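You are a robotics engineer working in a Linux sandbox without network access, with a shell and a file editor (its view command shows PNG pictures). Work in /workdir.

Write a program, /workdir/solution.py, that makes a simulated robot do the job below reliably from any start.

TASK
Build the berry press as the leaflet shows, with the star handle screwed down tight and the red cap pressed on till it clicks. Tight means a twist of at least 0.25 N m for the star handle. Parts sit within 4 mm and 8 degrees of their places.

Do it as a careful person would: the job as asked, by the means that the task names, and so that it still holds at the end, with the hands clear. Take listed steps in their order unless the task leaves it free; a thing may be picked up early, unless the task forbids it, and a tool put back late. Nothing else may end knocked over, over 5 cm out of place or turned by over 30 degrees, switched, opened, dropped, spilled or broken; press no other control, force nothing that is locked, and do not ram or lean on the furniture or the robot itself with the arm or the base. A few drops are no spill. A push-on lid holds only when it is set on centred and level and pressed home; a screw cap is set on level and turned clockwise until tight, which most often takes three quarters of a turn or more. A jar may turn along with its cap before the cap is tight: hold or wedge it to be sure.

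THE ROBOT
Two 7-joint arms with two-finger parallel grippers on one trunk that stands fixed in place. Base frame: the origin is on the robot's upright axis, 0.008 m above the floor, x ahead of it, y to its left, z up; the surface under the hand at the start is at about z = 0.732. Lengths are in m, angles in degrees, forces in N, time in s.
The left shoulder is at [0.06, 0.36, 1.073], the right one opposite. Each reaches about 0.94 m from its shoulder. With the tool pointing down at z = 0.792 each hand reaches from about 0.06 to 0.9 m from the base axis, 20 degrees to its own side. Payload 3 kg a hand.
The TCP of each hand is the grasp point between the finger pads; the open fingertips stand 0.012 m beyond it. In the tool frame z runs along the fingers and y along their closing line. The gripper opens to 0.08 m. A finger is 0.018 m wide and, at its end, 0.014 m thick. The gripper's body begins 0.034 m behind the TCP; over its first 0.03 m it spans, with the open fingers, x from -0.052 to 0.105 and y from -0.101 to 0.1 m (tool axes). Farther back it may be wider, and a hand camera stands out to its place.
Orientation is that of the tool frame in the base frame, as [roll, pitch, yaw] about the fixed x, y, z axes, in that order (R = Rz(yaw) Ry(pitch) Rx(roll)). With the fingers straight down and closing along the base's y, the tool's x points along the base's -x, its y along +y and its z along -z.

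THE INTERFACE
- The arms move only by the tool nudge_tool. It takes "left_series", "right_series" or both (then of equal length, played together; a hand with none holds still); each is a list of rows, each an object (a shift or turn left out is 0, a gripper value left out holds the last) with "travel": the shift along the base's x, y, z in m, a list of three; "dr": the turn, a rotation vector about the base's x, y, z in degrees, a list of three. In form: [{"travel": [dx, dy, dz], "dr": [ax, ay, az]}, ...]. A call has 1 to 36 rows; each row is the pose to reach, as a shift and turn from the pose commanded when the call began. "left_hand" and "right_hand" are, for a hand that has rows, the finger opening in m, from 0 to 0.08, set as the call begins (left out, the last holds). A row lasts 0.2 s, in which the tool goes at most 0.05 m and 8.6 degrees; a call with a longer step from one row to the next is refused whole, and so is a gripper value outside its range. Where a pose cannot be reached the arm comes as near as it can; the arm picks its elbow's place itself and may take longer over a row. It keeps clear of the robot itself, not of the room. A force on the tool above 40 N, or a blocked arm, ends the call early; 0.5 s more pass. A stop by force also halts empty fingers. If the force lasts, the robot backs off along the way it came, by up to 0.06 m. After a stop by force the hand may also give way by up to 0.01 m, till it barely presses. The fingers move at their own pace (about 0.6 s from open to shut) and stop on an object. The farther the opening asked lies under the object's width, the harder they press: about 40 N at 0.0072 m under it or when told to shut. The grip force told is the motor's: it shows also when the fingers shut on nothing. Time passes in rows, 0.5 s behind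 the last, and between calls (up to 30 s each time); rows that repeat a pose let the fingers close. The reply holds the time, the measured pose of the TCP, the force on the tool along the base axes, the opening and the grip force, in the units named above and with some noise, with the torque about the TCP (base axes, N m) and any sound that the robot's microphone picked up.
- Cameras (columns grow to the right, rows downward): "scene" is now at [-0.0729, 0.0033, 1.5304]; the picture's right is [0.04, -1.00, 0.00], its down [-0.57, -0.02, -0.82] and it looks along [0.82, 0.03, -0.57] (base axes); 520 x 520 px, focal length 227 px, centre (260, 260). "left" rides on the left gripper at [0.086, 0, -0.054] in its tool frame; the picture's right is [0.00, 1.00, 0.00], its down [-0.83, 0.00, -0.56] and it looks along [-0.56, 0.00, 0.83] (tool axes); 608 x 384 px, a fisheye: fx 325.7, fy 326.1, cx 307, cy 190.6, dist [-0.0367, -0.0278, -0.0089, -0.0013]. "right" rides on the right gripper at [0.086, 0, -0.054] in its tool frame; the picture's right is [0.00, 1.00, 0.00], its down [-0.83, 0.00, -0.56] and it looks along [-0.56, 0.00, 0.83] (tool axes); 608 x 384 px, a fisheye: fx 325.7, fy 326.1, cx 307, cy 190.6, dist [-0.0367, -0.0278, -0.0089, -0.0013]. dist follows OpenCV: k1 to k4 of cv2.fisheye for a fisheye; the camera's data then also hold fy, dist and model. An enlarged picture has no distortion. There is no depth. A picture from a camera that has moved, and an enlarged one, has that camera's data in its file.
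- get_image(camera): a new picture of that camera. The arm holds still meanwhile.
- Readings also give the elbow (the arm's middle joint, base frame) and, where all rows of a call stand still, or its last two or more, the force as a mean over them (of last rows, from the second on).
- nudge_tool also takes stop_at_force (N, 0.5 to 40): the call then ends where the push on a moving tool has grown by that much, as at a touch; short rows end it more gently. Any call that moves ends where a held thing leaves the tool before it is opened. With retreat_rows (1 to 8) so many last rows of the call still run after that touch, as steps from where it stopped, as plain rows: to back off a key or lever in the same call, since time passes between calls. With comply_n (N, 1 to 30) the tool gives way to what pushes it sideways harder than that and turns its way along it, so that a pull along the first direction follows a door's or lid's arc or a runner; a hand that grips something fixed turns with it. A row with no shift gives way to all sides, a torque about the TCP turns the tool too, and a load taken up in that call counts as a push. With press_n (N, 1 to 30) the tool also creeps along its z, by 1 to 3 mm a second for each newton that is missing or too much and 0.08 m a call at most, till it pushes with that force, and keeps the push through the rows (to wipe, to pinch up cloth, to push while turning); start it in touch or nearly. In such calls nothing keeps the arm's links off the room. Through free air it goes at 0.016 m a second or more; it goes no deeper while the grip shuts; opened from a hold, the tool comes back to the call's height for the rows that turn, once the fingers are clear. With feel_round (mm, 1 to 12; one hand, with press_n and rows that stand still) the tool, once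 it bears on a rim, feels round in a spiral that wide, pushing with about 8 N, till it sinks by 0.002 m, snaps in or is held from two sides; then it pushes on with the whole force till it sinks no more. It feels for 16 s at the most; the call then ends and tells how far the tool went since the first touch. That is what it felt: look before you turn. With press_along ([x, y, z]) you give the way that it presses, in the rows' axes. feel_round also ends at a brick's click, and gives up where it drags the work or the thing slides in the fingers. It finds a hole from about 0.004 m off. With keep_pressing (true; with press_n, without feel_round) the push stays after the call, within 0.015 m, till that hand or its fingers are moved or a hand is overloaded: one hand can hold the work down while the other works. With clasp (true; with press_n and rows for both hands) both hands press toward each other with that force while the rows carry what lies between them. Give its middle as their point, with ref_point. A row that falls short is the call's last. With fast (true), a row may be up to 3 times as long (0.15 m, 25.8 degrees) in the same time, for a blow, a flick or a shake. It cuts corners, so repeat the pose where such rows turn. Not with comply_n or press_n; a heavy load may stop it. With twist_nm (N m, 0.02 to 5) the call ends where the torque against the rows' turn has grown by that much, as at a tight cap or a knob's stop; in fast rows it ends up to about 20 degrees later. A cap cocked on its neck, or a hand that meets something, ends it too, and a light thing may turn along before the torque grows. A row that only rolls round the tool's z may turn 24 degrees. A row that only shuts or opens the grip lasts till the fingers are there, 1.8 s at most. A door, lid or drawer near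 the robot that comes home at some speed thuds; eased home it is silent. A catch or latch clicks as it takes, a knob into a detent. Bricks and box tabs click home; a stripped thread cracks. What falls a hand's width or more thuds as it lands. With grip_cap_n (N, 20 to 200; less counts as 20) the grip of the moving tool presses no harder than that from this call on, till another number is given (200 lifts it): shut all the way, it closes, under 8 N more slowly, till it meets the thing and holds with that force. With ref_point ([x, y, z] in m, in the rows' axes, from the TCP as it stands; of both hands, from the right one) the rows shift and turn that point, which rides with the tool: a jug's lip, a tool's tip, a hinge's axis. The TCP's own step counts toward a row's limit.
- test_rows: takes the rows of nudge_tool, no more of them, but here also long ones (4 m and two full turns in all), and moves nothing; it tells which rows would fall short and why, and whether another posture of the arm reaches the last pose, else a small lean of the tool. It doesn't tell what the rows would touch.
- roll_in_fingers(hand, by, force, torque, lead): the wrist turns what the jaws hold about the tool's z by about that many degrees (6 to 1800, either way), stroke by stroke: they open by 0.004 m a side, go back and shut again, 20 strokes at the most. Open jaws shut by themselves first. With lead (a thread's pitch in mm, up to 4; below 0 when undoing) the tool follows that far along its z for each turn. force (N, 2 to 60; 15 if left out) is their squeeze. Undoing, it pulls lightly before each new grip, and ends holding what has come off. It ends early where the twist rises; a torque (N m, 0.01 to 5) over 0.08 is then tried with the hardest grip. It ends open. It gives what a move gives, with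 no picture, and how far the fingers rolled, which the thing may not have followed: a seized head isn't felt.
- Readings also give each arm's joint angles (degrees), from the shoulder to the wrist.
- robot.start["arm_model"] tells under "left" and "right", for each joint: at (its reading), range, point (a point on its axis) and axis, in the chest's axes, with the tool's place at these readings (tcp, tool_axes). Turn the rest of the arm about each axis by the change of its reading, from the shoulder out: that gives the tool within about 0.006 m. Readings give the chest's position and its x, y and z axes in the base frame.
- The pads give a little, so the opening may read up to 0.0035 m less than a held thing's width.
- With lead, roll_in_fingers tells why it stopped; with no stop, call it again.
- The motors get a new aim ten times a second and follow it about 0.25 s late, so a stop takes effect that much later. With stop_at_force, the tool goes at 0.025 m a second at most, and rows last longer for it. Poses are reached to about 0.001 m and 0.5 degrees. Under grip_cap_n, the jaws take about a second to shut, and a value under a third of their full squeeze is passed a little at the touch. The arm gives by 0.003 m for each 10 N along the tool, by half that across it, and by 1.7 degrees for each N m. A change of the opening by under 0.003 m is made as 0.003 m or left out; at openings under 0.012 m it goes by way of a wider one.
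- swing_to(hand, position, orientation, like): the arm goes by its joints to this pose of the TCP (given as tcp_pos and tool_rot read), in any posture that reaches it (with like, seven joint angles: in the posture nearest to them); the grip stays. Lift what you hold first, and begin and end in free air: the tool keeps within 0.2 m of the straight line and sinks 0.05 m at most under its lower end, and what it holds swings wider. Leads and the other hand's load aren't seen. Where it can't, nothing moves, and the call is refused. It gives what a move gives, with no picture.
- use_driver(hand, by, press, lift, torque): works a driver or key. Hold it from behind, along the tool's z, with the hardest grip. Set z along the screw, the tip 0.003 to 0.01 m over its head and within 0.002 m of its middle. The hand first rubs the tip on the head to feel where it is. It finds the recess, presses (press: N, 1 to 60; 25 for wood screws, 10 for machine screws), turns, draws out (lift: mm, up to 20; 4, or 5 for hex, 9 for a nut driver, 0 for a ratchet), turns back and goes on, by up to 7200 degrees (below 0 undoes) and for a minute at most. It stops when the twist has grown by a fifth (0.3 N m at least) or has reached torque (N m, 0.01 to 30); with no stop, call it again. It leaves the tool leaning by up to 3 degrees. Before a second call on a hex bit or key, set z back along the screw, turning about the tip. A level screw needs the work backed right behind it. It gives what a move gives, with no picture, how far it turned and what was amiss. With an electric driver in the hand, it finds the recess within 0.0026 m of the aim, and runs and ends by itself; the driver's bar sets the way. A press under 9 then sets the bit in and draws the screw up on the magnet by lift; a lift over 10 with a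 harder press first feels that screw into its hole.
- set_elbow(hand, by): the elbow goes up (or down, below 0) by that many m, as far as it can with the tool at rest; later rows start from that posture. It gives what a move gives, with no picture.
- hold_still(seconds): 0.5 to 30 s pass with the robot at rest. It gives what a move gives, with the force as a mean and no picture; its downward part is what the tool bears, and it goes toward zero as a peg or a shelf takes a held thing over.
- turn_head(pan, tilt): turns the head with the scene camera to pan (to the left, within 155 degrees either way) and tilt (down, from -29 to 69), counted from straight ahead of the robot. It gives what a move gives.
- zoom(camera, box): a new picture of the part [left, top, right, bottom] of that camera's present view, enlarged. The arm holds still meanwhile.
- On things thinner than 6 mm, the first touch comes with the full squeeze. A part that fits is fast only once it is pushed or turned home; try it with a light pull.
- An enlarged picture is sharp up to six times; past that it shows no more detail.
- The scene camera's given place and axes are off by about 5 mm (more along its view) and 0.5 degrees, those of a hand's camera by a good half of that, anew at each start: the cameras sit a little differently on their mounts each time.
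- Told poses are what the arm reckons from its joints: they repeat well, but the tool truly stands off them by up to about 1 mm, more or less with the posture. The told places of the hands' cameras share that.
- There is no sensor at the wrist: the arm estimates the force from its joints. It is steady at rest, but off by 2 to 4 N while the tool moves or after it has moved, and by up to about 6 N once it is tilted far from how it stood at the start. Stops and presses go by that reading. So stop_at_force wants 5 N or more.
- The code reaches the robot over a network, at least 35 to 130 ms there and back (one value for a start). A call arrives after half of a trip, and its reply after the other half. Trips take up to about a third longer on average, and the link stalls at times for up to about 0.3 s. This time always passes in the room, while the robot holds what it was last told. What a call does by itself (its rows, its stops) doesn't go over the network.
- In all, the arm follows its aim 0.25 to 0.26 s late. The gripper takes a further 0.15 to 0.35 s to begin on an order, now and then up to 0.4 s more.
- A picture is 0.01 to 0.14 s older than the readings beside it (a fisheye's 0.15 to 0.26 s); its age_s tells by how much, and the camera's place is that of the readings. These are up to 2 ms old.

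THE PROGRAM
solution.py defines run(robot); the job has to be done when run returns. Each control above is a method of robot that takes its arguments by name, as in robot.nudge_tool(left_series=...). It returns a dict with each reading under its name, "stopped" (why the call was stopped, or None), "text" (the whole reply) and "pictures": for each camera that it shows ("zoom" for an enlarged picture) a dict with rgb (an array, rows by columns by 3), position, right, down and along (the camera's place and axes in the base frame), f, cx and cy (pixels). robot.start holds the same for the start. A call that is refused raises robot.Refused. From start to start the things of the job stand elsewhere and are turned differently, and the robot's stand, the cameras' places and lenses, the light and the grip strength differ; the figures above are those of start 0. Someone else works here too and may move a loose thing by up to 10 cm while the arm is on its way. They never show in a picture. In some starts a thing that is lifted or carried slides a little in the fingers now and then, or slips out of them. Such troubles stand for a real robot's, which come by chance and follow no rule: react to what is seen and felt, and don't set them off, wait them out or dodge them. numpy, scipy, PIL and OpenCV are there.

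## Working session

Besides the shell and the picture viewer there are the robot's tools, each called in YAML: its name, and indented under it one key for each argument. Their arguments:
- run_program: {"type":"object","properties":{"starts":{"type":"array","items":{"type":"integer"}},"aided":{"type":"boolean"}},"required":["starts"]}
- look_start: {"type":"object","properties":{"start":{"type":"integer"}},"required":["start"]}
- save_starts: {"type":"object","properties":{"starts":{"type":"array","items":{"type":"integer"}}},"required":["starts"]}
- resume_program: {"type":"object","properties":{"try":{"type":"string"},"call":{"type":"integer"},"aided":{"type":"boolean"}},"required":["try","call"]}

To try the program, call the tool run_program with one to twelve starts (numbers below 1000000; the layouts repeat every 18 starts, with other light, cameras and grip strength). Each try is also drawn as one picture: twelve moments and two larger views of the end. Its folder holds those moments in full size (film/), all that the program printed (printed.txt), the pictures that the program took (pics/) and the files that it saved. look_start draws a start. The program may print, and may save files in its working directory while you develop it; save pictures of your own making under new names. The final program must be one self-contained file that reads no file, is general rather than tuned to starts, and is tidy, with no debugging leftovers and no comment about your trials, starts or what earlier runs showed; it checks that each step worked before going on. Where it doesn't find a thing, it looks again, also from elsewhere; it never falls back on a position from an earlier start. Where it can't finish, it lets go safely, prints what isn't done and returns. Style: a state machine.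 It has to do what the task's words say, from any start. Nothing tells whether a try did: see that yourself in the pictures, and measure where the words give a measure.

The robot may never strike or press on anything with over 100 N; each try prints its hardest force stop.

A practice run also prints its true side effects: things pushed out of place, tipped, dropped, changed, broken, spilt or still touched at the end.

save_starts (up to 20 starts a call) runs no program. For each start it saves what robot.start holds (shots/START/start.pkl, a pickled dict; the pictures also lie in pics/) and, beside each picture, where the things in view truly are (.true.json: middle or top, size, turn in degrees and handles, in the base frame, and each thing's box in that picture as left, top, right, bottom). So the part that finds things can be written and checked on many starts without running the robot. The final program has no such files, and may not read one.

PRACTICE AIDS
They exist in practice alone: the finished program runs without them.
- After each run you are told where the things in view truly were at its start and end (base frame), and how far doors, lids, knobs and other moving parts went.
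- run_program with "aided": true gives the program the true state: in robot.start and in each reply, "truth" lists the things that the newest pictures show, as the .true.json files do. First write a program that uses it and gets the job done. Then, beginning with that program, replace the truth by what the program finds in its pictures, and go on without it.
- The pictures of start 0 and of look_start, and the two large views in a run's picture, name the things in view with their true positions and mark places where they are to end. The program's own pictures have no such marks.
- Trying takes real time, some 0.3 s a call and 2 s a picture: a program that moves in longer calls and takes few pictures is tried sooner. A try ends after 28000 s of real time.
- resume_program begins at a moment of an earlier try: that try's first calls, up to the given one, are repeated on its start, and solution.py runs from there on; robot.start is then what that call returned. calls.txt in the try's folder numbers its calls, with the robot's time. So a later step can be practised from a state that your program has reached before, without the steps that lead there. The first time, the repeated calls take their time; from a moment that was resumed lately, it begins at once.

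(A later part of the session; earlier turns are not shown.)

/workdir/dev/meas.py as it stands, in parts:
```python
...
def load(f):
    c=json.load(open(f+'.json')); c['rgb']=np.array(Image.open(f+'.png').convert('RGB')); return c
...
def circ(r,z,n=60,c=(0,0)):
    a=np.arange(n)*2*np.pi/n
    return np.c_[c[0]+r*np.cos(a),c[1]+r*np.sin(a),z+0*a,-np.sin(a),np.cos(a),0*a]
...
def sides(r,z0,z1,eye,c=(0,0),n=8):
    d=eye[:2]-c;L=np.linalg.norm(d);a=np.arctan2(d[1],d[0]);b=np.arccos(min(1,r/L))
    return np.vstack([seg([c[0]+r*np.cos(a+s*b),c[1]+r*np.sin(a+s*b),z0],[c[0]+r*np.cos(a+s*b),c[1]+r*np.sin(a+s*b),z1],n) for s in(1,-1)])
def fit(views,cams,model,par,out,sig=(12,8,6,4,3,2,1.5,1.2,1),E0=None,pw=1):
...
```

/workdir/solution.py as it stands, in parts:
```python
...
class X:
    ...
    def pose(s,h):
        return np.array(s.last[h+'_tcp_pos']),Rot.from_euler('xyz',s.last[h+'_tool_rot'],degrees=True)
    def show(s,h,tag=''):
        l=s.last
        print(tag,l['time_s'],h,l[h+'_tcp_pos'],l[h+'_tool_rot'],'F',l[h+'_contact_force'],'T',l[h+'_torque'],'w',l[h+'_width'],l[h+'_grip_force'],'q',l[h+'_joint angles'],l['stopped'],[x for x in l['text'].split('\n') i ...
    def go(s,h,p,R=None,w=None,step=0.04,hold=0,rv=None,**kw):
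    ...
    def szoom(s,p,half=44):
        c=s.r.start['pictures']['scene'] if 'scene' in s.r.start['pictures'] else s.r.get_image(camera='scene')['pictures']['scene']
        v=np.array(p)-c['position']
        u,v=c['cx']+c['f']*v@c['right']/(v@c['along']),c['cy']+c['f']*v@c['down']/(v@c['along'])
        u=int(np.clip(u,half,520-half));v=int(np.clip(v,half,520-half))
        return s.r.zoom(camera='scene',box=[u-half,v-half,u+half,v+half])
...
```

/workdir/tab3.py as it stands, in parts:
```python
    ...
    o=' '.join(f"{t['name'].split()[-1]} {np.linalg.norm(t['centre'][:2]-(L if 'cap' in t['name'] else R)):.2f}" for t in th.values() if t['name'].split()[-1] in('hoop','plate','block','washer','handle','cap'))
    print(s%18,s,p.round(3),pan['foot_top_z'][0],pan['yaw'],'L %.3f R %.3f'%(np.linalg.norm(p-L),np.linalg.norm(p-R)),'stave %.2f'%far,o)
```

```bash
cd /workdir/dev; cat > meas2.py <<'E'
from meas import *
L=lambda *a:[load('../runs/008_start0/pics/%03d_zoom'%i) for i in a]
E=fit(L(6,9,11,14,16),[0]*5,pan,dict(x=.666,y=.004,yaw=np.radians(6),ri=.079,zr=.024,zo=.03,zf=.012,s0=.041,s1=.051,w=.015,oo=.055,pr=.0597,pp=.004,pz=.066,sr=.006,tr=.0043,tt=.003),'../a.png',pw=5,sig=(6,4,3,2,1.5,1))
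def arc(r,z,eye,near=True,half=75,n=30):
    a=np.arctan2(eye[1],eye[0])+(0 if near else np.pi)+np.radians(np.linspace(-half,half,n))
    return np.c_[r*np.cos(a),r*np.sin(a),z+0*a,-np.sin(a),np.cos(a),0*a]
def tube(H):
    def f(p,eye): return np.vstack([circ(p['rt'],H),circ(p['ri'],H),sides(p['r'],.002,H-.002,eye),arc(p['r'],p['zb'],eye)])
    return f
def plate(p,eye): return np.vstack([circ(p['rt'],.042),circ(p['ri'],.042),sides(p['r'],.014,.04,eye),arc(p['R'],p['zb'],eye),arc(p['Rt'],p['zd'],eye,half=140,n=60),arc(p['r'],p['zd'],eye)])
def handle(p,eye):
    m=[circ(p['ri'],.024)]
    for k in range(6):
        a=k*np.pi/3;d=np.array([np.cos(a),np.sin(a),0]);q=arc(p['lr'],.024,d,half=70,n=9);q[:,:3]+=d*p['lc'];m.append(q)
        a+=np.pi/6;m.append(arc(p['r'],.024,[np.cos(a),np.sin(a)],half=9,n=4))
    return np.vstack(m)
kw=dict(E0=E,pw=1000)
fit(L(20,22),[0,0],tube(.018),dict(x=.734,y=-.169,z=.741,rt=.0575,ri=.0545,r=.058,zb=0.),'../h.png',sig=(4,3,2,1,1),**kw)
fit(L(25,27),[0,0],plate,dict(x=.742,y=-.358,z=.741,rt=.0135,ri=.0075,r=.014,zb=0.002,R=.039,Rt=.039,zd=.012),'../p.png',**kw)
fit(L(30,32),[0,0],tube(.044),dict(x=.624,y=-.402,z=.739,rx=.28,ry=0.,rt=.022,ri=.008,r=.023,zb=0.001),'../s.png',**kw)
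fit(L(35,37),[0,0],handle,dict(x=.586,y=-.315,z=.741,yaw=.05,ri=.0062,r=.02,lr=.006,lc=.02),'../k.png',**kw)
fit(L(40,42),[0,0],tube(.010),dict(x=.616,y=-.198,z=.741,rt=.0145,ri=.0075,r=.015,zb=0.0005),'../w.png',**kw)
ims=[Image.open(f'../{c}.png').crop((0,0,1000,500)).resize((760,380)) for c in 'hpskw']
W=Image.new('RGB',(1520,1140))
for i,m in enumerate(ims):W.paste(m,(i%2*760,i//2*380))
W.paste(Image.open('../a.png').crop((0,0,1000,500)).resize((760,380)),(760,760))
W.save('../b.png')
E
time OMP_NUM_THREADS=1 python3 meas2.py
```

```text
{'x': 0.6656, 'y': 0.0044, 'yaw': 0.1078, 'ri': 0.0788, 'zr': 0.0237, 'zo': 0.03, 'zf': 0.012, 's0': 0.041, 's1': 0.051, 'w': 0.0149, 'oo': 0.0548, 'pr': 0.0596, 'pp': 0.0042, 'pz': 0.066, 'sr': 0.0057, 'tr': 0.0042, 'tt': 0.0028} [-0.0039  0.0003 -0.0002  0.0001  0.0014  0.0025] 0.2525592998209656
{'x': 0.7341, 'y': -0.1694, 'z': 0.741, 'rt': 0.0574, 'ri': 0.0549, 'r': 0.0578, 'zb': 0.0004} [-0.0039  0.0003 -0.0002  0.0001  0.0014  0.0025] 0.25603595151511727
{'x': 0.7418, 'y': -0.3574, 'z': 0.7407, 'rt': 0.0136, 'ri': 0.0072, 'r': 0.014, 'zb': 0.003, 'R': 0.0391, 'Rt': 0.0391, 'zd': 0.0119} [-0.0039  0.0003 -0.0002  0.0001  0.0014  0.0025] 0.26340298517085087
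{'x': 0.6235, 'y': -0.4025, 'z': 0.7379, 'rx': 0.2771, 'ry': 0.0313, 'rt': 0.0226, 'ri': 0.0077, 'r': 0.023, 'zb': 0.0005} [-0.0039  0.0003 -0.0002  0.0001  0.0014  0.0025] 0.25498901692451587
{'x': 0.5856, 'y': -0.3138, 'z': 0.74, 'yaw': 0.0542, 'ri': 0.0067, 'r': 0.0207, 'lr': 0.006, 'lc': 0.0202} [-0.0039  0.0003 -0.0002  0.0001  0.0014  0.0025] 0.26553248619780656
{'x': 0.6156, 'y': -0.1975, 'z': 0.7406, 'rt': 0.0146, 'ri': 0.0077, 'r': 0.015, 'zb': 0.0005} [-0.0039  0.0003 -0.0002  0.0001  0.0014  0.0025] 0.25696845278851954/workdir/dev/meas.py:17: RuntimeWarning: invalid value encountered in arccos
  d=eye[:2]-c;L=np.linalg.norm(d);a=np.arctan2(d[1],d[0]);b=np.arccos(min(1,r/L))

real	0m19.515s
user	0m17.137s
sys	0m0.376s
```

View /workdir/b.png

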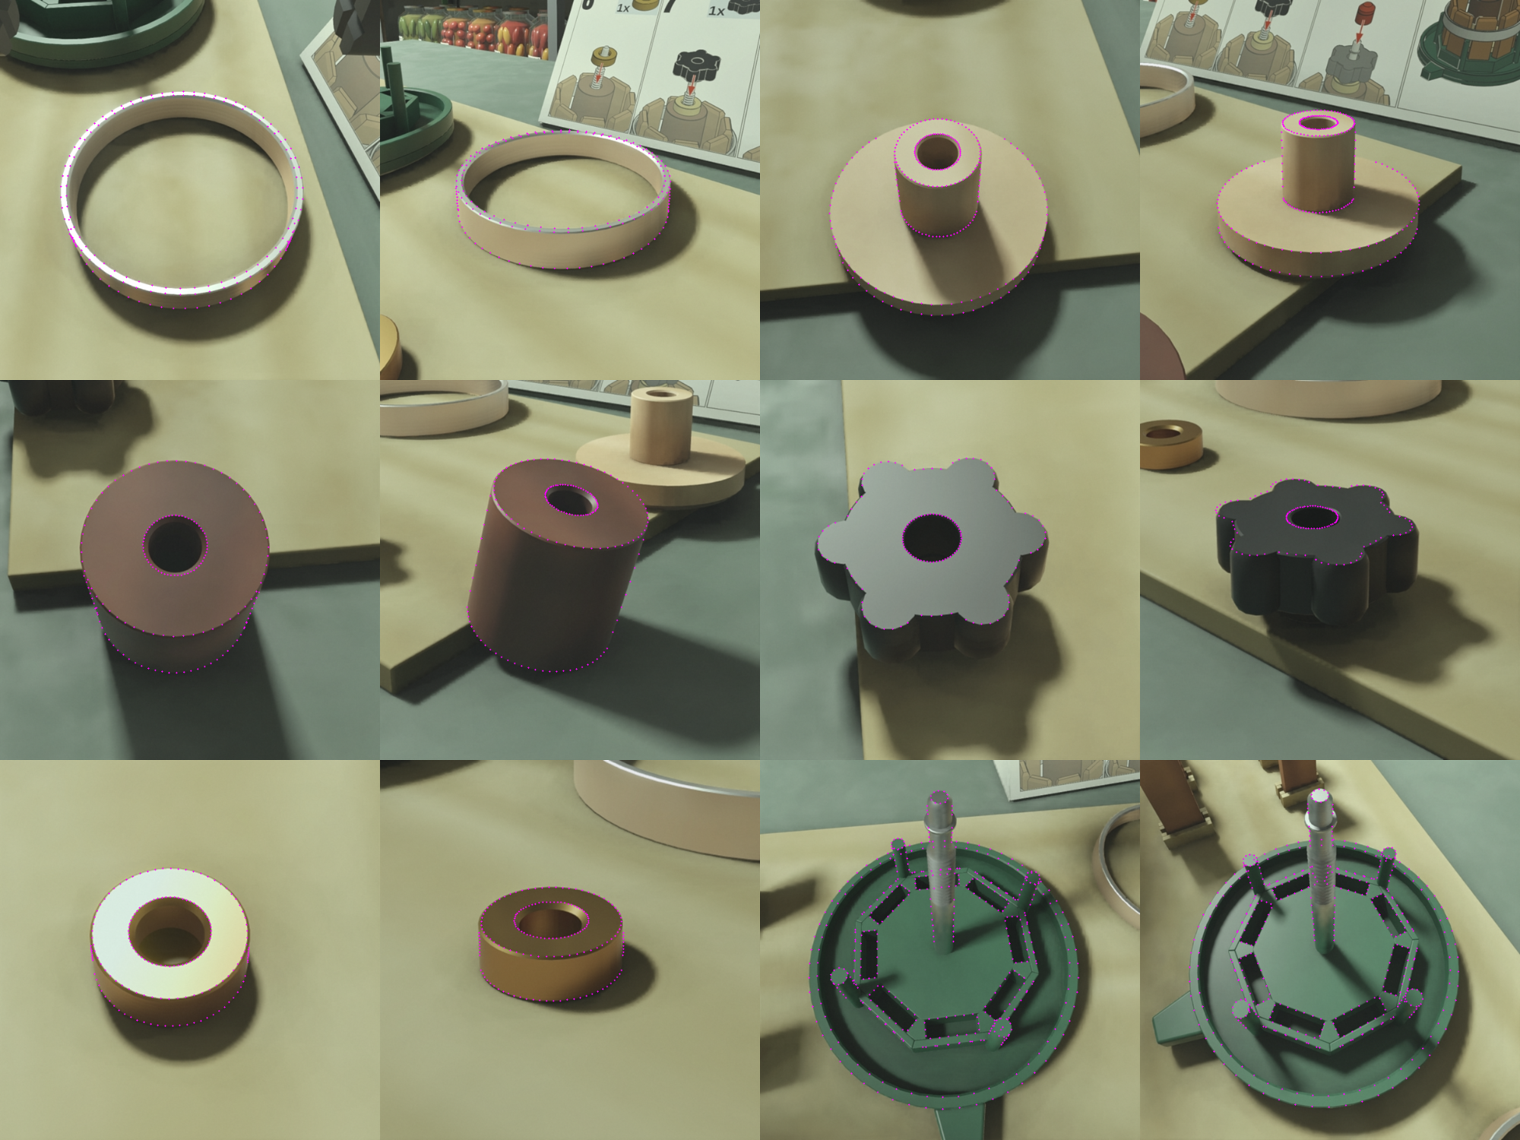

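```bash
cd /workdir/dev; cat > p0_head.py <<'E'
"""Build the berry press: staves, hoop, plate, spacer, washer, star handle, cap.

Every part is known by its shape. The head camera finds it roughly and a hand
camera fits the shape to the picture's edges: where the part lies, how it sits
in the fingers, and whether it ended in its place. Grips and paths are chosen
against the arms' reach and a model of everything seen so far. The class Build
at the end is the state machine. Lengths are in m, angles in degrees, and poses
are 4 x 4 matrices in the base frame unless said otherwise.
"""
import itertools

import cv2
import numpy as np
from numpy.linalg import inv, norm
from scipy.spatial.transform import Rotation

UP = np.array([0.0, 0.0, 1.0])


# --------------------------------------------------------------------- poses

def shift(x=0.0, y=0.0, z=0.0):
    pose = np.eye(4)
    pose[:3, 3] = x, y, z
    return pose


def turn(axis, degrees):
    pose = np.eye(4)
    pose[:3, :3] = Rotation.from_euler(axis, degrees, degrees=True).as_matrix()
    return pose


def carry(pose, points):
    """The points of a frame, seen from outside it."""
    return np.asarray(points) @ pose[:3, :3].T + pose[:3, 3]


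def within(pose, points):
    """Outside points, seen from within a frame."""
    return (np.asarray(points) - pose[:3, 3]) @ pose[:3, :3]


def nudged(pose, travel=(0, 0, 0), spin=(0, 0, 0)):
    """The pose, shifted and spun (a rotation vector, radians) about its own origin."""
    result = pose.copy()
    result[:3, :3] = cv2.Rodrigues(np.array(spin, float))[0] @ pose[:3, :3]
    result[:3, 3] += travel
    return result


def raised(pose, height):
    return nudged(pose, UP * height)


def placed(pose, point):
    return nudged(pose, np.asarray(point) - pose[:3, 3])


def change(first, second):
    """The travel and spin that lead from one pose to another."""
    spin = Rotation.from_matrix(second[:3, :3] @ first[:3, :3].T).as_rotvec()
    return second[:3, 3] - first[:3, 3], spin


def between(first, second, step=0.04, degrees=8.0):
    """Evenly spaced poses after the first, up to and with the second."""
    travel, spin = change(first, second)
    count = int(max(norm(travel) / step, np.degrees(norm(spin)) / degrees)) + 1
    return [nudged(first, travel * k / count, spin * k / count) for k in range(1, count + 1)]


def unit(vectors):
    return vectors / np.maximum(norm(vectors, axis=-1, keepdims=True), 1e-12)


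def angle(first, second):
    return np.degrees(np.arccos(np.clip(unit(first) @ unit(second), -1, 1)))


def bearing(vector):
    return np.degrees(np.arctan2(vector[1], vector[0]))


def spaced(first, last, step):
    return np.linspace(first, last, int(np.ceil(norm(np.subtract(last, first)) / step)) + 1)


def lattice(*axes):
    return np.stack(np.meshgrid(*axes, indexing="ij"), -1).reshape(-1, len(axes))


E
cat > kin.py <<'E'
# ---------------------------------------------------------------- kinematics

class Linkage:
    """One arm's joints, for many postures at once. Angles are in radians here."""

    LEAST_BEND = 44.0

    def __init__(self, model, chest):
        self.rest = np.radians(model["at"])
        self.low, self.high = np.radians(model["range"]).T
        self.low[3] = np.radians(self.LEAST_BEND)
        self.points = carry(chest, model["point"])
        self.axes = unit(np.array(model["axis"]) @ chest[:3, :3].T)
        self.tool = shift(*model["tcp"])
        self.tool[:3, :3] = Rotation.from_matrix(np.array(model["tool_axes"]).T).as_matrix()
        self.tool = chest @ self.tool
        self.shoulder = self.points[0]

    def forward(self, joints):
        """The tool's poses, and a point on each joint's axis with that axis."""
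        frame = np.tile(np.eye(4), (len(joints), 1, 1))
        points, axes = [], []
        for point, axis, turned in zip(self.points, self.axes, (joints - self.rest).T):
            points.append(frame[:, :3, :3] @ point + frame[:, :3, 3])
            axes.append(frame[:, :3, :3] @ axis)
            step = np.tile(np.eye(4), (len(joints), 1, 1))
            step[:, :3, :3] = Rotation.from_rotvec(turned[:, None] * axis).as_matrix()
            step[:, :3, 3] = point - step[:, :3, :3] @ point
            frame = frame @ step
        return frame @ self.tool, np.stack(points, 1), np.stack(axes, 1)

    def solve(self, poses):
        """Elbow-up postures for the poses, and their strain (infinite out of reach)."""
        poses = np.array(poses)
        joints = np.tile(self.rest, (len(poses), 1))
        middle, half = (self.high + self.low) / 2, (self.high - self.low) / 2
        for count in range(45):
            tool, points, axes = self.forward(joints)
            spin = Rotation.from_matrix(poses[:, :3, :3] @ tool[:, :3, :3].transpose(0, 2, 1))
            miss = np.hstack([poses[:, :3, 3] - tool[:, :3, 3], 0.3 * spin.as_rotvec()])
            slope = np.concatenate([np.cross(axes, tool[:, None, :3, 3] - points), 0.3 * axes], 2)
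            ease = -0.3 * ((joints - middle) / half) ** 5 * (count < 35)
            ease[:, 2] -= 0.15 * joints[:, 2] * (count < 35)
            ease[:, 6] = 0
            wanted = miss - np.einsum("nji,nj->ni", slope, ease)
            square = slope.transpose(0, 2, 1) @ slope + np.eye(6) * (1e-2 if count < 10 else 2e-4)
            step = ease + (slope @ np.linalg.solve(square, wanted[..., None]))[..., 0]
            joints += step / np.maximum(1, abs(step).max(1, keepdims=True) / 0.5)
            joints[:, :6] = np.clip(joints[:, :6], self.low[:6], self.high[:6])
        joints[:, 6] = (joints[:, 6] - middle[6] + np.pi) % (2 * np.pi) + middle[6] - np.pi
        room = np.degrees(np.minimum(joints - self.low, self.high - joints))
        strain = 2 * np.exp(-room / 12).sum(1) + 0.3 * joints[:, 2] ** 2 + 0.2 * joints[:, 4] ** 2
        return joints, np.where((norm(miss, axis=1) < 0.001) & (room[:, 6] > 4), strain, np.inf)


E
cat p0_head.py kin.py > t.py; cat >> t.py <<'E'
import pickle,time,json,os
st=pickle.load(open('../shots/4/start.pkl','rb'))
ch=shift(*st['chest position'])
DOWN=turn('y',180)
np.set_printoptions(linewidth=200,suppress=True,precision=1)
for side in('left',):
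  K=Linkage(st['arm_model'][side],ch)
  for flip in (180,0):
   for r in(.42,.5,.6,.7,.78,.85,.9):
    t=time.time()
    q,c=K.solve([shift(.06+r*.87,.36-r*.5,.84)@turn('z',h-30)@turn('y',-43)@DOWN@turn('z',flip) for h in range(-135,136,15)])
    print(flip,r,c,round(time.time()-t,2))
q,c=K.solve([shift(.06+.7*.87,.36-.35,.84)@turn('z',h-30)@turn('y',-43)@DOWN@turn('z',180) for h in range(-90,91,30)]);print(np.degrees(q))
for s in range(18):
  for k in sorted(map(int,os.listdir('../shots'))):
    if k%18!=s: continue
    th={}
    for c in ['scene','left','right']:
        for t in json.load(open(f'../shots/{k}/pics/000_{c}.true.json'))['things']: th[(t['name'],tuple(t['centre']))]=t
    sv=[t for t in th.values() if 'stave' in t['name']];lf=[t for t in th.values() if 'leafl' in t['name']];bd=[t for t in th.values() if 'board' in t['name']]
    if len(sv)<8 or not lf: continue
    B=shift(*np.mean([t['centre'] for t in sv],0))@turn('z',sv[0]['yaw']+90)
    print(s,1000*within(B,lf[0]['centre']),lf[0]['yaw']-sv[0]['yaw'],1000*within(B,bd[0]['centre']) if bd else '');break
E
OMP_NUM_THREADS=1 python3 t.py
```

```text
180 0.42 [0.1 0.1 0.2 0.3 0.5 0.8 1.  1.5 2.5 inf inf inf 2.3 0.8 0.5 0.4 0.2 0.1 0.1] 0.02
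180 0.5 [0.1 0.1 0.1 0.2 0.3 0.5 0.8 1.1 1.9 3.4 2.5 1.1 0.8 0.5 0.4 0.2 0.2 0.1 0.1] 0.02
180 0.6 [0.1 0.1 0.1 0.2 0.3 0.4 0.6 0.8 1.3 1.9 1.9 0.8 0.6 0.4 0.3 0.2 0.2 0.1 0.2] 0.02
180 0.7 [inf 1.6 0.4 0.3 0.2 0.3 0.4 0.6 0.9 1.2 1.6 0.6 0.4 0.3 0.3 0.3 0.4 1.6 inf] 0.02
180 0.78 [inf inf inf inf 0.6 0.4 0.4 0.6 0.8 1.9 inf 0.5 0.4 0.4 0.6 inf inf inf inf] 0.02
180 0.85 [inf inf inf inf inf inf 1.2 1.2 inf inf inf 0.7 1.  inf inf inf inf inf inf] 0.02
180 0.9 [inf inf inf inf inf inf inf inf inf inf inf inf inf inf inf inf inf inf inf] 0.02
0 0.42 [0.1 0.2 0.2 0.4 0.5 0.8 1.1 1.5 2.5 inf inf inf 3.  2.1 1.8 1.6 1.6 1.8 2.2] 0.02
0 0.5 [0.1 0.1 0.2 0.2 0.4 0.5 0.8 1.1 1.9 inf inf 2.3 1.5 1.6 1.6 1.6 1.8 2.  2.5] 0.02
0 0.6 [0.2 0.1 0.1 0.2 0.3 0.4 0.6 0.8 1.5 1.9 1.7 1.1 2.4 1.8 1.9 2.  2.2 2.6 3.5] 0.01
0 0.7 [inf 1.6 0.4 0.3 0.2 0.3 0.4 0.6 0.7 0.8 0.8 0.6 inf inf 2.4 2.8 inf inf inf] 0.02
0 0.78 [inf inf inf inf 0.6 0.4 0.4 0.4 0.4 0.4 0.4 0.4 0.4 0.8 inf inf inf inf inf] 0.02
0 0.85 [inf inf inf inf inf inf 0.9 0.6 0.5 0.4 0.5 0.5 0.9 inf inf inf inf inf inf] 0.02
0 0.9 [inf inf inf inf inf inf inf inf inf inf inf inf inf inf inf inf inf inf inf] 0.02
[[ 17.4  49.8   4.3  81.2  43.8  65.4  55.7]
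 [ 20.   41.1   5.1  98.5  63.6  40.3  62.8]
 [ 27.7  38.8   4.  103.1  91.4  17.5  64.7]
 [ 52.8  44.5 -18.5  96.7 123.8   3.7  71.8]
 [ 26.2  38.8   2.9 103.1 -94.4  20.4 -64.9]
 [ 32.2  41.1   4.   98.1 -69.6  44.1 -61. ]
 [ 36.4  49.8   3.9  80.8 -50.   68.1 -53.4]]
0 [ 263.  -495.8   79. ] 6.0 
2 [ 273.8 -536.3   79. ] 6.0 
3 [ 271.3 -476.3   78. ] -1.0 
4 [ 262.1 -530.    79. ] -2.0 
5 [ 261.8 -523.    79. ] 1.0 
6 [ 251.1 -507.7   79. ] 1.0 
10 [ 278.4 -465.6   79. ] -1.0 
14 [ 265.8 -469.2   78. ] 1.0 
17 [ 265.2 -492.5   79. ] 0.0 
```

```bash
cd /workdir/dev; cat p0_head.py kin.py > ../solution.py; cat > mech.py <<'E'
DOWN=turn('y',180)
class Arm:
    def __init__(s,link,side):
        s.l=link;s.side=side
        st=link.st
        ch=shift(*st['chest position']);ch[:3,:3]=np.array(st['chest axes']).T
        s.K=Linkage(st['arm_model'][side],ch)
    def rd(s,k): return np.array(s.l.last[s.side+'_'+k])
    @property
    def pose(s): return shift(*s.rd('tcp_pos'))@turn('xyz',s.rd('tool_rot'))
    def show(s,tag=''):
        l=s.l.last;h=s.side
        print(tag,l['time_s'],h[0],l[h+'_tcp_pos'],l[h+'_tool_rot'],'F',l[h+'_contact_force'],'T',l[h+'_torque'],'w',l[h+'_width'],l[h+'_grip_force'],'q',[round(a) for a in l[h+'_joint angles']],l['stopped'],[x for x in l['text'].split('\n') if not x.startswith(('left_','right_','chest','head','time_s')) and 'joints allow' not in x])
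    def rows(s,P):
        return [dict(travel=t.tolist(),dr=np.degrees(r).tolist()) for t,r in (change(s.pose,p) for p in P)]
    def follow(s,P,w=None,tag='',**kw):
        if w is not None: kw[s.side+'_hand']=w
        for i in range(0,len(P),36):
            s.l.last=s.l.r.nudge_tool(**{s.side+'_series':s.rows(P[i:i+36])},**kw); s.show(tag)
        t,r=change(s.pose,P[-1]);print('     err',(t*1000).round(1),np.degrees(norm(r)).round(1))
    def line(s,T,w=None,step=.04,hold=0,**kw): s.follow(between(s.pose,T,step,7)+[T]*hold,w,**kw)
    def grip(s,w,**kw): s.follow([s.pose]*4,w,tag='grip',**kw)
    def travel(s,T,z,w=None):
        A=s.pose;A1=raised(A,max(0,z-A[2,3]));T1=raised(T,max(0,z-T[2,3]))
        q,c=s.K.solve([T1]);q0=np.radians(s.rd('joint angles'))
        n=40
        F=s.K.forward(np.linspace(q0,q[0],n+1))[0]
        P=[placed(F[k],A1[:3,3]+(T1-A1)[:3,3]*k/n) for k in range(n+1)]
        Q=between(A,A1)
        for k in range(1,n):
            t,r=change(Q[-1],P[k+1])
            if norm(t)>.04 or np.degrees(norm(r))>7.5: Q+=between(Q[-1],P[k],.04,7.5)
        Q+=between(Q[-1],T1,.04,7.5)+between(T1,T)
        print('test',c,np.degrees(q[0]).round(),len(Q),s.l.r.test_rows(**{s.side+'_series':s.rows(Q[::-(len(Q)//30+1)][::-1])})['text'])
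        s.follow(Q,w,tag='travel')
class Link:
    def __init__(s,r):
        s.r=r;s.last=r.start;s.st=r.start
        if 'arm_model' not in s.st:
            import pickle; s.st=MODEL
    def truth(s,p):
        c=s.st['pictures']['scene']
        v=np.array(p)-c['position']
        u,v=c['cx']+c['f']*v@c['right']/(v@c['along']),c['cy']+c['f']*v@c['down']/(v@c['along'])
        r=s.r.zoom(camera='scene',box=[int(u-44),int(v-44),int(u+44),int(v+44)])
        return r['truth']
def tilt(h,t,flip=180): return turn('z',h)@turn('y',-t)@DOWN@turn('z',flip)
def best(A,Ts):
    q,c=A.K.solve(Ts);return Ts[int(c.argmin())]
def run(robot):
    l=Link(robot);L=Arm(l,'left');R=Arm(l,'right')
    tr=robot.start['truth'];T={t['name'].split()[-1]:t for t in tr}
    z0=T['pan']['foot_top_z'][0]
    PAN=shift(*T['pan']['centre'][:2],z0)@turn('z',T['pan']['yaw'])@shift(0,.012)
    pc=PAN[:3,3]
    def rep():
        for t in l.truth(pc+[0,0,.08]):
            p=within(PAN,t['centre'])
            if norm(p[:2])<.12: print('   >',t['name'],(p*1000).round(),t['yaw'],t['tilt'])
    st=sorted([t for t in tr if 'stave' in t['name']],key=lambda t:(round(t['centre'][0]-pc[0],1),t['centre'][1]))
    for k,t in enumerate(st):
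        G=shift(*t['centre'])@shift(0,0,.038)
        G=best(L,[G@tilt(t['yaw']+a,43) for a in(90,-90)])
        L.travel(raised(G,.03),z0+.13,w=.028)
        L.line(G,step=.01);L.grip(0)
        L.line(raised(G,.02),step=.005)
        S=best(L,[PAN@turn('z',45*k)@shift(.046,0,.012+.083)@tilt(a,43) for a in(90,-90)])
        L.travel(raised(S,.024),z0+.27)
        L.line(raised(S,.004),step=.004,stop_at_force=8,tag='insert')
        L.grip(.016)
        L.line(raised(S,.11))
        if k in(0,3,7): rep()
    L.travel(shift(.5,.35,1.0)@tilt(0,0),1.0)
    G=shift(*T['hoop']['centre'])
    G=best(R,[G@turn('z',a)@shift(0,-.0562,.011)@tilt(0,43) for a in range(-45,60,15)])
    R.travel(raised(G,.03),z0+.2,w=.025);R.line(G,step=.01);R.grip(0);R.line(raised(G,.03),step=.01,hold=3)
    S=best(R,[PAN@turn('z',a)@shift(0,-.0562,.102+.02)@tilt(0,43) for a in range(0,360,15)])
    R.travel(raised(S,.005),z0+.23);rep();robot.get_image(camera='right')
    R.line(raised(S,-.006),step=.004,stop_at_force=8,tag='insert');rep()
    R.grip(.016);R.line(raised(S,.1));rep()
    for n,h,top,end in(('plate',.013,.034,.114),('block',.014,.036,.114),('washer',.011,.016,.133),('handle',.006,.018,.155)):
        G=shift(*T[n]['centre'])@shift(0,0,h)
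        G=best(R,[G@tilt(a,43) for a in (range(-45,60,15) if n!='handle' else T[n]['yaw']+30+np.arange(6)*60)])
        R.travel(raised(G,.04),z0+.22,w=T[n]['size'][0]+.02 if n!='plate' else .05);R.line(G,step=.01);R.grip(0);R.line(raised(G,.03),step=.01,hold=3)
        S=best(R,[PAN@shift(0,0,.17+top)@tilt(a,43) for a in range(0,360,15)])
        R.travel(raised(S,.005),z0+.23);rep();robot.get_image(camera='right')
        R.line(raised(S,end-.17-top),step=.004,stop_at_force=8,tag='insert '+n);rep();robot.get_image(camera='right')
        R.grip(float(R.rd('width'))+.012);R.line(raised(S,.01));rep()
    R.travel(shift(.5,-.35,1.0)@tilt(0,0),1.0)
    print(' '*2500)
E
cat mech.py >> ../solution.py
```

```text
(no output)
```

run_program:
  starts: [3]
  aided: true

```text
start 3: the program crashed; ended at 39 s after 20 calls; force stops 0; side effects: bp stave0 is still touched; picture: runs/009_start3/film.png
truly, at the start (base frame, m): berry press pan middle [0.696, 0.09, 0.827], turned -92.0 degrees; oak stave middle [0.757, 0.233, 0.787], turned -92.0 degrees; oak stave middle [0.759, 0.285, 0.787], turned -92.0 degrees; oak stave middle [0.76, 0.337, 0.787], turned -92.0 degrees; oak stave middle [0.762, 0.389, 0.787], turned -92.0 degrees; oak stave middle [0.657, 0.236, 0.787], turned -92.0 degrees; oak stave middle [0.659, 0.288, 0.787], turned -92.0 degrees; oak stave middle [0.66, 0.34, 0.787], turned -92.0 degrees; oak stave middle [0.662, 0.392, 0.787], turned -92.0 degrees; basket hoop middle [0.781, -0.109, 0.751], turned -7.0 degrees; pressing plate middle [0.713, -0.266, 0.763], turned -81.0 degrees; spacer block middle [0.575, -0.043, 0.764], turned 61.0 degrees; thrust washer middle [0.658, -0.078, 0.747], turned 77.0 degrees; star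 handle middle [0.593, -0.212, 0.754], turned 15.0 degrees; spindle cap middle [0.699, 0.318, 0.752], turned -85.0 degrees; berry press leaflet middle [0.964, -0.173, 0.865], turned -93.0 degrees
truly, at the end (base frame, m): berry press pan middle [0.696, 0.09, 0.827], turned -92.0 degrees; oak stave middle [0.781, 0.181, 0.993], turned 146.0 degrees; oak stave middle [0.759, 0.285, 0.787], turned -92.0 degrees; oak stave middle [0.76, 0.337, 0.787], turned -92.0 degrees; oak stave middle [0.762, 0.389, 0.787], turned -92.0 degrees; oak stave middle [0.706, 0.044, 0.799], turned 88.0 degrees; oak stave middle [0.659, 0.288, 0.787], turned -92.0 degrees; oak stave middle [0.66, 0.34, 0.787], turned -92.0 degrees; oak stave middle [0.662, 0.392, 0.787], turned -92.0 degrees; basket hoop middle [0.781, -0.109, 0.751], turned -7.0 degrees; pressing plate middle [0.713, -0.266, 0.763], turned -81.0 degrees; spacer block middle [0.575, -0.043, 0.764], turned 61.0 degrees; thrust washer middle [0.658, -0.078, 0.747], turned 77.0 degrees; star handle middle [0.593, -0.212, 0.754], turned 15.0 degrees; spindle cap middle [0.699, 0.318, 0.752], turned -85.0 degrees; press parts board middle [0.703, 0.09, 0.744], turned -92.0 degrees
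] -92.0 0
   > oak stave [46. -0. 57.] 88.0 0
   > press parts board [-0. -5.  2.] -92.0 0
test [1.25214879] [ 36.  44. -19.  97. 110.  -4.  93.] 8 every row is in reach
travel 26.9 l [0.7574, 0.2321, 0.8552] [-180.0, -43.3, -1.9] F [0.1, 1.1, 2.5] T [0.05, 0.1, 0.0] w 0.028 0.1 q [30, 46, -14, 89, 134, -7, 66] None []
     err [-0.4  0.9 -0.2] 0.3
 28.4 l [0.7568, 0.2332, 0.824] [179.9, -42.7, -1.9] F [0.8, 2.5, 1.9] T [-0.17, 0.13, 0.15] w 0.028 0.0 q [32, 50, -16, 88, 136, -5, 66] None []
     err [ 0.2 -0.2  1. ] 0.3
grip 30.4 l [0.7569, 0.2334, 0.8243] [179.9, -42.7, -1.9] F [0.3, 1.3, 1.9] T [-0.08, 0.06, 0.23] w 0.009 32.4 q [32, 50, -16, 88, 136, -5, 66] None []
     err [-0.1 -0.2 -0.3] 0.0
 32.0 l [0.7569, 0.2325, 0.844] [-180.0, -43.2, -1.9] F [1.2, 1.7, 1.3] T [0.0, 0.15, 0.05] w 0.009 33.1 q [31, 47, -15, 89, 135, -6, 66] None []
     err [0.1 0.5 1. ] 0.2
test [0.23121259] [ 31.  34.   1.  85. -51.  60. -79.] 85 left hand would fall short: row 12, 13, 14, 15, 16, 17, 18, 19, 20, 21, 22, 23, 24, 25, 26, 27, 28, 29 (row 12: joint 5, 6 at its end (1 is at the shoulder); short by 0.004 m and 6.0 degrees; no clear posture reaches the last pose from here; it does with the tool turned by [10.0, -11.0, 0.0] degrees about the base axes)
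travel 39.3 l [0.7507, 0.1726, 1.0138] [-135.2, -2.8, -126.3] F [0.9, 1.9, 1.8] T [0.01, 0.24, -0.03] w 0.009 32.8 q [-18, 47, 47, 71, 163, -32, -109] None ['left hand out of reach, approached as far as the arm can: row 33 (row 33: joint 5, 6 at its end (1 is at the shoulder); short by 0.002 m and 3.0 degrees)']
Traceback (most recent call last):
  File "solution.py", line 215, in run
    L.travel(raised(S,.024),z0+.27)
    ~~~~~~~~^^^^^^^^^^^^^^^^^^^^^^^
  File "solution.py", line 182, in travel
    s.follow(Q,w,tag='travel')
    ~~~~~~~~^^^^^^^^^^^^^^^^^^
  File "solution.py", line 166, in follow
    s.l.last=s.l.r.nudge_tool(**{s.side+'_series':s.rows(P[i:i+36])},**kw); s.show(tag)
             ~~~~~~~~~~~~~~~~^^^^^^^^^^^^^^^^^^^^^^^^^^^^^^^^^^^^^^^^^^^^^
Refused: row 1 steps farther than a row can; nothing moved
```

```bash
cd /workdir; R=$(ls -d runs/* | tail -1); echo $R; sed 's/ T \[[^]]*\]//; s/ None \[\]//' $R/printed.txt | cut -c1-260 | grep -v "^ [0-9]" | sed -E 's/ \[[^]]*\] \[[^]]*\] F/ F/' | paste -sd'|' | sed 's/|     err/ err/g' | tr '|' '\n' | head -150 | cut -c1-200
```

```text
runs/009_start3
test [0.47408053] [  9.  55.   1.  63.   5. 105.   7.] 10 every row is in reach
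travel 3.5 l F [-1.1, -0.5, 0.0] w 0.0284 0.0 q [6, 56, 5, 63, 2, 103, 9] err [ 0.2 -0.2  0.1] 0.1 err [ 0.3 -0.2 -0.1] 0.1
grip 6.6 l F [-0.2, -0.5, 0.8] w 0.009 33.0 q [7, 59, 5, 63, 2, 101, 9] err [ 0.   0.  -0.2] 0.0 err [-0.6  0.4  0.5] 0.1
test [inf] [ 33.  42.   6.  69. 136. -33.  61.] 50 every row is in reach
travel 15.9 l F [-1.6, 2.3, 2.1] w 0.009 33.2 q [9, 20, 15, 108, 164, 14, -13]
travel 19.4 l F [0.1, 2.3, 2.5] w 0.009 33.3 q [47, 54, -15, 75, 142, -22, 72] err [-0.   0.8 -1.2] 0.1
insert 21.2 l F [0.5, 1.6, 2.4] w 0.009 32.5 q [48, 56, -17, 75, 142, -20, 74] err [-0.1  0.   0.6] 0.1
grip 23.0 l F [0.6, 1.6, 2.6] w 0.016 0.1 q [48, 56, -17, 75, 142, -20, 74] err [ 0.   0.1 -0.2] 0.0 err [ 0.8 -0.9 -0.4] 0.1
   > berry press pan [ -0. -12.  85.] -92.0 0
   > oak stave [46. -0. 57.] 88.0 0
   > press parts board [-0. -5.  2.] -92.0 0
test [1.25214879] [ 36.  44. -19.  97. 110.  -4.  93.] 8 every row is in reach
travel 26.9 l F [0.1, 1.1, 2.5] w 0.028 0.1 q [30, 46, -14, 89, 134, -7, 66] err [-0.4  0.9 -0.2] 0.3 err [ 0.2 -0.2  1. ] 0.3
grip 30.4 l F [0.3, 1.3, 1.9] w 0.009 32.4 q [32, 50, -16, 88, 136, -5, 66] err [-0.1 -0.2 -0.3] 0.0 err [0.1 0.5 1. ] 0.2
test [0.23121259] [ 31.  34.   1.  85. -51.  60. -79.] 85 left hand would fall short: row 12, 13, 14, 15, 16, 17, 18, 19, 20, 21, 22, 23, 24, 25, 26, 27, 28, 29 (row 12: joint 5, 6 at its end (1 is at
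travel 39.3 l F [0.9, 1.9, 1.8] w 0.009 32.8 q [-18, 47, 47, 71, 163, -32, -109] None ['left hand out of reach, approached as far as the arm can: row 33 (row 33: joint 5, 6 at its end (1 is at the sho
Traceback (most recent call last):
  File "solution.py", line 215, in run
    L.travel(raised(S,.024),z0+.27)
    ~~~~~~~~^^^^^^^^^^^^^^^^^^^^^^^
  File "solution.py", line 182, in travel
    s.follow(Q,w,tag='travel')
    ~~~~~~~~^^^^^^^^^^^^^^^^^^
  File "solution.py", line 166, in follow
    s.l.last=s.l.r.nudge_tool(**{s.side+'_series':s.rows(P[i:i+36])},**kw); s.show(tag)
             ~~~~~~~~~~~~~~~~^^^^^^^^^^^^^^^^^^^^^^^^^^^^^^^^^^^^^^^^^^^^^
Refused: row 1 steps farther than a row can; nothing moved
```

```bash
cd /workdir/dev; cat > kin.py <<'E'
# ---------------------------------------------------------------- kinematics

class Linkage:
    """One arm's joints, for many postures at once. Angles are in radians here.

    The ranges are narrowed to one family of postures, with the elbow up and
    bent and the wrist not flipped, so that plain rows lead from any to any other.
    """

    def __init__(self, model, chest):
        self.rest = np.radians(model["at"])
        self.low, self.high = np.radians(model["range"]).T
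        self.low[3:6] = np.radians([44, -125, -14])
        self.high[4] = np.radians(125)
        self.points = carry(chest, model["point"])
        self.axes = unit(np.array(model["axis"]) @ chest[:3, :3].T)
        self.tool = shift(*model["tcp"])
        self.tool[:3, :3] = Rotation.from_matrix(np.array(model["tool_axes"]).T).as_matrix()
        self.tool = chest @ self.tool
        self.shoulder = self.points[0]

    def forward(self, joints):
        """The tool's poses, and a point on each joint's axis with that axis."""
        frame = np.tile(np.eye(4), (len(joints), 1, 1))
        points, axes = [], []
        for point, axis, turned in zip(self.points, self.axes, (joints - self.rest).T):
            points.append(frame[:, :3, :3] @ point + frame[:, :3, 3])
            axes.append(frame[:, :3, :3] @ axis)
            step = np.tile(np.eye(4), (len(joints), 1, 1))
            step[:, :3, :3] = Rotation.from_rotvec(turned[:, None] * axis).as_matrix()
            step[:, :3, 3] = point - step[:, :3, :3] @ point
            frame = frame @ step
        return frame @ self.tool, np.stack(points, 1), np.stack(axes, 1)

    def solve(self, poses):
        """Postures for the poses, and their strain (infinite where out of reach)."""
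        poses = np.array(poses)
        joints = np.tile(self.rest, (len(poses), 1))
        middle, half = (self.high + self.low) / 2, (self.high - self.low) / 2
        for count in range(32):
            tool, points, axes = self.forward(joints)
            miss = np.hstack([(poses - tool)[:, :3, 3], 0.3 * (poses - tool)[:, :3, 2]])
            slope = np.concatenate([np.cross(axes, tool[:, None, :3, 3] - points),
                                    0.3 * np.cross(axes, tool[:, None, :3, 2])], 2)
            ease = -0.2 * ((joints - middle) / half) ** 5 - joints * [0, 0, 0.3, 0, 0, 0, 0]
            ease *= (count < 24) * np.array([1, 1, 1, 1, 1, 1, 0])
            wanted = miss - np.einsum("nji,nj->ni", slope, ease)
            square = slope.transpose(0, 2, 1) @ slope + np.eye(6) * (1e-2 if count < 8 else 1e-4)
            step = ease + (slope @ np.linalg.solve(square, wanted[..., None]))[..., 0]
            step /= np.maximum(1, abs(step).max(1, keepdims=True) / 0.4)
            joints = np.clip(joints + step, self.low, self.high)
        tool, _, axes = self.forward(joints)
        have, want = tool[:, :3, 0], poses[:, :3, 0]
        joints[:, 6] += np.arctan2((np.cross(have, want) * axes[:, 6]).sum(1), (have * want).sum(1))
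        joints[:, 6] = (joints[:, 6] - middle[6] + np.pi) % (2 * np.pi) + middle[6] - np.pi
        room = np.degrees(np.minimum(joints - self.low, self.high - joints))
        strain = 2 * np.exp(-room / 14).sum(1) + 0.3 * joints[:, 2] ** 2 + 0.2 * joints[:, 4] ** 2
        return joints, np.where((norm(miss, axis=1) < 0.001) & (room[:, 6] > 6), strain, np.inf)

    def route(self, first, second, joints_first, joints_second):
        """Poses straight from one to the other, rolling the way the last joint allows."""
        tools = self.forward(np.linspace(joints_first, joints_second, 20))[0]
        rolled = sum(change(a, b)[1] @ a[:3, 2] for a, b in zip(tools, tools[1:]))
        lean = unit(np.cross(first[:3, 2], second[:3, 2]))
        lean *= np.radians(angle(first[:3, 2], second[:3, 2]))
        travel, spin = change(nudged(first, spin=lean), second)
        roll = spin @ second[:3, 2]
        roll = np.degrees(roll + 2 * np.pi * np.round((rolled - roll) / (2 * np.pi)))
        count = int(max(norm(travel) / 0.04, np.hypot(np.degrees(norm(lean)), roll) / 8)) + 1
        return [nudged(first, travel * part, lean * part) @ turn("z", roll * part)
                for part in np.arange(1, count + 1) / count]


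E
python3 - <<'E'
s=open('mech.py').read()
a=s.index("        n=40\n");b=s.index("        print('test'")
s=s[:a]+"        Q=between(A,A1)+s.K.route(A1,T1,q0,q[0])+between(T1,T)\n"+s[b:]
s=s.replace("print('     err'","print('@err'").replace("'joints allow' not in x])","'joints allow' not in x],end=' ')")
s=s.replace("key=lambda t:(round(t['centre'][0]-pc[0],1),t['centre'][1])","key=lambda t:(t['centre'][0]>pc[0],t['centre'][1])")
open('mech.py','w').write(s)
E
cat p0_head.py kin.py > t2.py; sed -n '/^import pickle/,/^q,c=/p' t.py | sed 's/range(-135,136,15)/range(-180,166,15)/' >> t2.py; python3 t2.py;  cat p0_head.py kin.py mech.py > ../solution.py
```

```text
180 0.42 [0.1 0.1 0.1 0.1 0.2 0.3 0.4 0.7 1.  1.7 inf inf inf inf inf inf 2.2 1.8 0.4 0.3 0.2 0.1 0.1 0.1] 0.01
180 0.5 [0.1 0.1 0.1 0.1 0.1 0.2 0.3 0.5 0.7 1.2 2.9 inf inf inf inf 3.1 2.  1.7 0.3 0.2 0.1 0.1 0.1 0.1] 0.01
180 0.6 [0.5 0.5 0.3 0.2 0.2 0.2 0.2 0.3 0.5 0.8 1.7 inf inf inf inf 1.3 0.5 0.3 0.2 0.2 0.2 0.2 0.3 0.5] 0.01
180 0.7 [inf inf inf inf 1.7 0.6 0.4 0.4 0.4 0.6 1.  1.9 inf inf 1.5 0.6 0.4 0.3 0.4 0.6 1.7 inf inf inf] 0.01
180 0.78 [inf inf inf inf inf inf inf 0.8 0.6 0.7 0.9 1.4 inf 1.6 0.9 0.6 0.5 0.8 inf inf inf inf inf inf] 0.01
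180 0.85 [inf inf inf inf inf inf inf inf inf 1.5 1.6 inf 1.8 1.  0.9 1.2 inf inf inf inf inf inf inf inf] 0.01
180 0.9 [inf inf inf inf inf inf inf inf inf inf inf inf inf inf inf inf inf inf inf inf inf inf inf inf] 0.01
0 0.42 [0.3 0.2 0.2 0.2 0.2 0.3 0.5 0.7 1.  1.8 inf inf inf inf inf inf inf inf inf inf 1.5 1.  0.7 0.5] 0.01
0 0.5 [0.3 0.2 0.1 0.1 0.2 0.2 0.3 0.5 0.7 1.3 2.9 inf inf inf inf inf 2.8 1.8 inf inf inf 1.3 0.8 0.5] 0.01
0 0.6 [0.8 0.6 0.4 0.3 0.2 0.2 0.2 0.3 0.5 0.8 1.7 inf inf inf inf 1.3 inf inf inf inf inf inf 1.3 1. ] 0.01
0 0.7 [inf inf inf inf 1.7 0.6 0.3 0.3 0.4 0.6 1.  1.9 inf inf 1.4 inf inf inf inf inf inf inf inf inf] 0.01
0 0.78 [inf inf inf inf inf inf inf 0.8 0.5 0.5 0.7 1.1 1.6 1.3 0.9 1.1 1.4 1.9 inf inf inf inf inf inf] 0.01
0 0.85 [inf inf inf inf inf inf inf inf inf 1.2 0.9 1.  1.1 1.  1.  1.4 inf inf inf inf inf inf inf inf] 0.01
0 0.9 [inf inf inf inf inf inf inf inf inf inf inf inf inf inf inf inf inf inf inf inf inf inf inf inf] 0.01
[[  19.4   49.8    1.6   81.    45.8   66.4   54.9]
 [  22.5   41.1    2.1   98.3   65.6   41.6   62.1]
 [  29.1   38.7    2.3  103.1   92.1   18.2   64.7]
 [  23.6   42.1   10.5  114.9   17.5  -14.  -200.3]
 [  74.7   54.5  -40.   109.4   43.8   -4.5 -168. ]
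 [  34.6   41.     1.    98.2  -67.7   42.8  -61.5]
 [  37.8   49.7    1.9   81.   -48.5   67.4  -53.9]]
```

run_program:
  starts: [3]
  aided: true

```text
start 3: the program crashed; ended at 99 s after 52 calls; force stops 0; side effects: bp stave0 is still touched; picture: runs/010_start3/film.png
truly, at the start (base frame, m): berry press pan middle [0.696, 0.09, 0.827], turned -92.0 degrees; oak stave middle [0.757, 0.233, 0.787], turned -92.0 degrees; oak stave middle [0.759, 0.285, 0.787], turned -92.0 degrees; oak stave middle [0.76, 0.337, 0.787], turned -92.0 degrees; oak stave middle [0.762, 0.389, 0.787], turned -92.0 degrees; oak stave middle [0.657, 0.236, 0.787], turned -92.0 degrees; oak stave middle [0.659, 0.288, 0.787], turned -92.0 degrees; oak stave middle [0.66, 0.34, 0.787], turned -92.0 degrees; oak stave middle [0.662, 0.392, 0.787], turned -92.0 degrees; basket hoop middle [0.781, -0.109, 0.751], turned -7.0 degrees; pressing plate middle [0.713, -0.266, 0.763], turned -81.0 degrees; spacer block middle [0.575, -0.043, 0.764], turned 61.0 degrees; thrust washer middle [0.658, -0.078, 0.747], turned 77.0 degrees; star handle middle [0.593, -0.212, 0.754], turned 15.0 degrees; spindle cap middle [0.699, 0.318, 0.752], turned -85.0 degrees; berry press leaflet middle [0.964, -0.173, 0.865], turned -93.0 degrees
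truly, at the end (base frame, m): berry press pan middle [0.696, 0.09, 0.827], turned -92.0 degrees; oak stave middle [0.735, 0.217, 0.984], turned -168.0 degrees; oak stave middle [0.759, 0.285, 0.787], turned -92.0 degrees; oak stave middle [0.76, 0.337, 0.787], turned -92.0 degrees; oak stave middle [0.762, 0.389, 0.787], turned -92.0 degrees; oak stave middle [0.706, 0.044, 0.799], turned 88.0 degrees; oak stave middle [0.739, 0.057, 0.799], turned 134.0 degrees; oak stave middle [0.754, 0.088, 0.799], turned -2.0 degrees; oak stave middle [0.741, 0.121, 0.799], turned 43.0 degrees; basket hoop middle [0.781, -0.109, 0.751], turned -7.0 degrees; pressing plate middle [0.713, -0.266, 0.763], turned -81.0 degrees; spacer block middle [0.575, -0.043, 0.764], turned 61.0 degrees; thrust washer middle [0.658, -0.078, 0.747], turned 77.0 degrees; star handle middle [0.593, -0.212, 0.754], turned 15.0 degrees; spindle cap middle [0.699, 0.318, 0.752], turned -85.0 degrees; press parts board middle [0.703, 0.09, 0.744], turned -92.0 degrees
] None [] @err [-0.1  0.1  0.4] 0.2
grip 92.2 l [0.7574, 0.2323, 0.8244] [-179.7, -42.9, -2.1] F [0.0, 1.0, 2.3] T [0.05, 0.17, 0.19] w 0.009 33.0 q [35, 50, -34, 109, -36, -21, -122] None [] @err [-0.3  0.6  0.2] 0.1
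 93.8 l [0.757, 0.2345, 0.8453] [179.7, -43.0, -1.6] F [-0.1, 2.2, 3.2] T [-0.13, 0.11, -0.02] w 0.009 32.9 q [34, 46, -33, 110, -38, -20, -122] None [] @err [ 0.  -1.5 -0.3] 0.3
test [inf] [ 36.  86. 164.  44. 125. 161. -48.] 34 left hand would fall short: row 8, 9, 10, 11, 12, 13, 14, 15, 16, 17 (row 8: joint 7 at its end (1 is at the shoulder); short by 0.002 m and 4.0 degrees; no clear posture reaches the last pose from here; it does with the tool turned by [-1.0, -30.0, 0.0] degrees about the base axes)
travel 97.9 l [0.7365, 0.1918, 1.0118] [-173.8, -1.7, -78.1] F [0.3, 0.2, 1.1] T [-0.09, 0.0, 0.21] w 0.009 33.3 q [-39, 82, 100, 88, -87, 96, -209] None ['left hand out of reach, approached as far as the arm can: row 16 (row 16: joint 7 at its end (1 is at the shoulder); short by 0.002 m and 4.0 degrees)'] @err [ -26.9  -56.2 -150.8] 111.9
insert 98.7 l [0.737, 0.1916, 1.0119] [-173.8, -1.7, -78.1] F [-0.4, -0.2, 1.1] T [-0.02, -0.03, 0.2] w 0.009 32.9 q [-39, 82, 100, 88, -87, 96, -209] None ['left hand out of reach, approached as far as the arm can: row 1 (row 1: joint 7 at its end (1 is at the shoulder); short by 0.004 m and 2.0 degrees)'] Traceback (most recent call last):
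  File "<frozen runpy>", line 203, in _run_module_as_main
  File "<frozen runpy>", line 88, in _run_code
  File "solution.py", line 227, in run
    L.line(raised(S,.004),step=.004,stop_at_force=8,tag='insert')
    ~~~~~~^^^^^^^^^^^^^^^^^^^^^^^^^^^^^^^^^^^^^^^^^^^^^^^^^^^^^^^
  File "solution.py", line 186, in line
    def line(s,T,w=None,step=.04,hold=0,**kw): s.follow(between(s.pose,T,step,7)+[T]*hold,w,**kw)
                                               ~~~~~~~~^^^^^^^^^^^^^^^^^^^^^^^^^^^^^^^^^^^^^^^^^^
  File "solution.py", line 184, in follow
    s.l.last=s.l.r.nudge_tool(**{s.side+'_series':s.rows(P[i:i+36])},**kw); s.show(tag)
             ~~~~~~~~~~~~~~~~^^^^^^^^^^^^^^^^^^^^^^^^^^^^^^^^^^^^^^^^^^^^^
           ~~~~~~~~~~~~^^
Refused: row 1 steps farther than a row can; nothing moved
```

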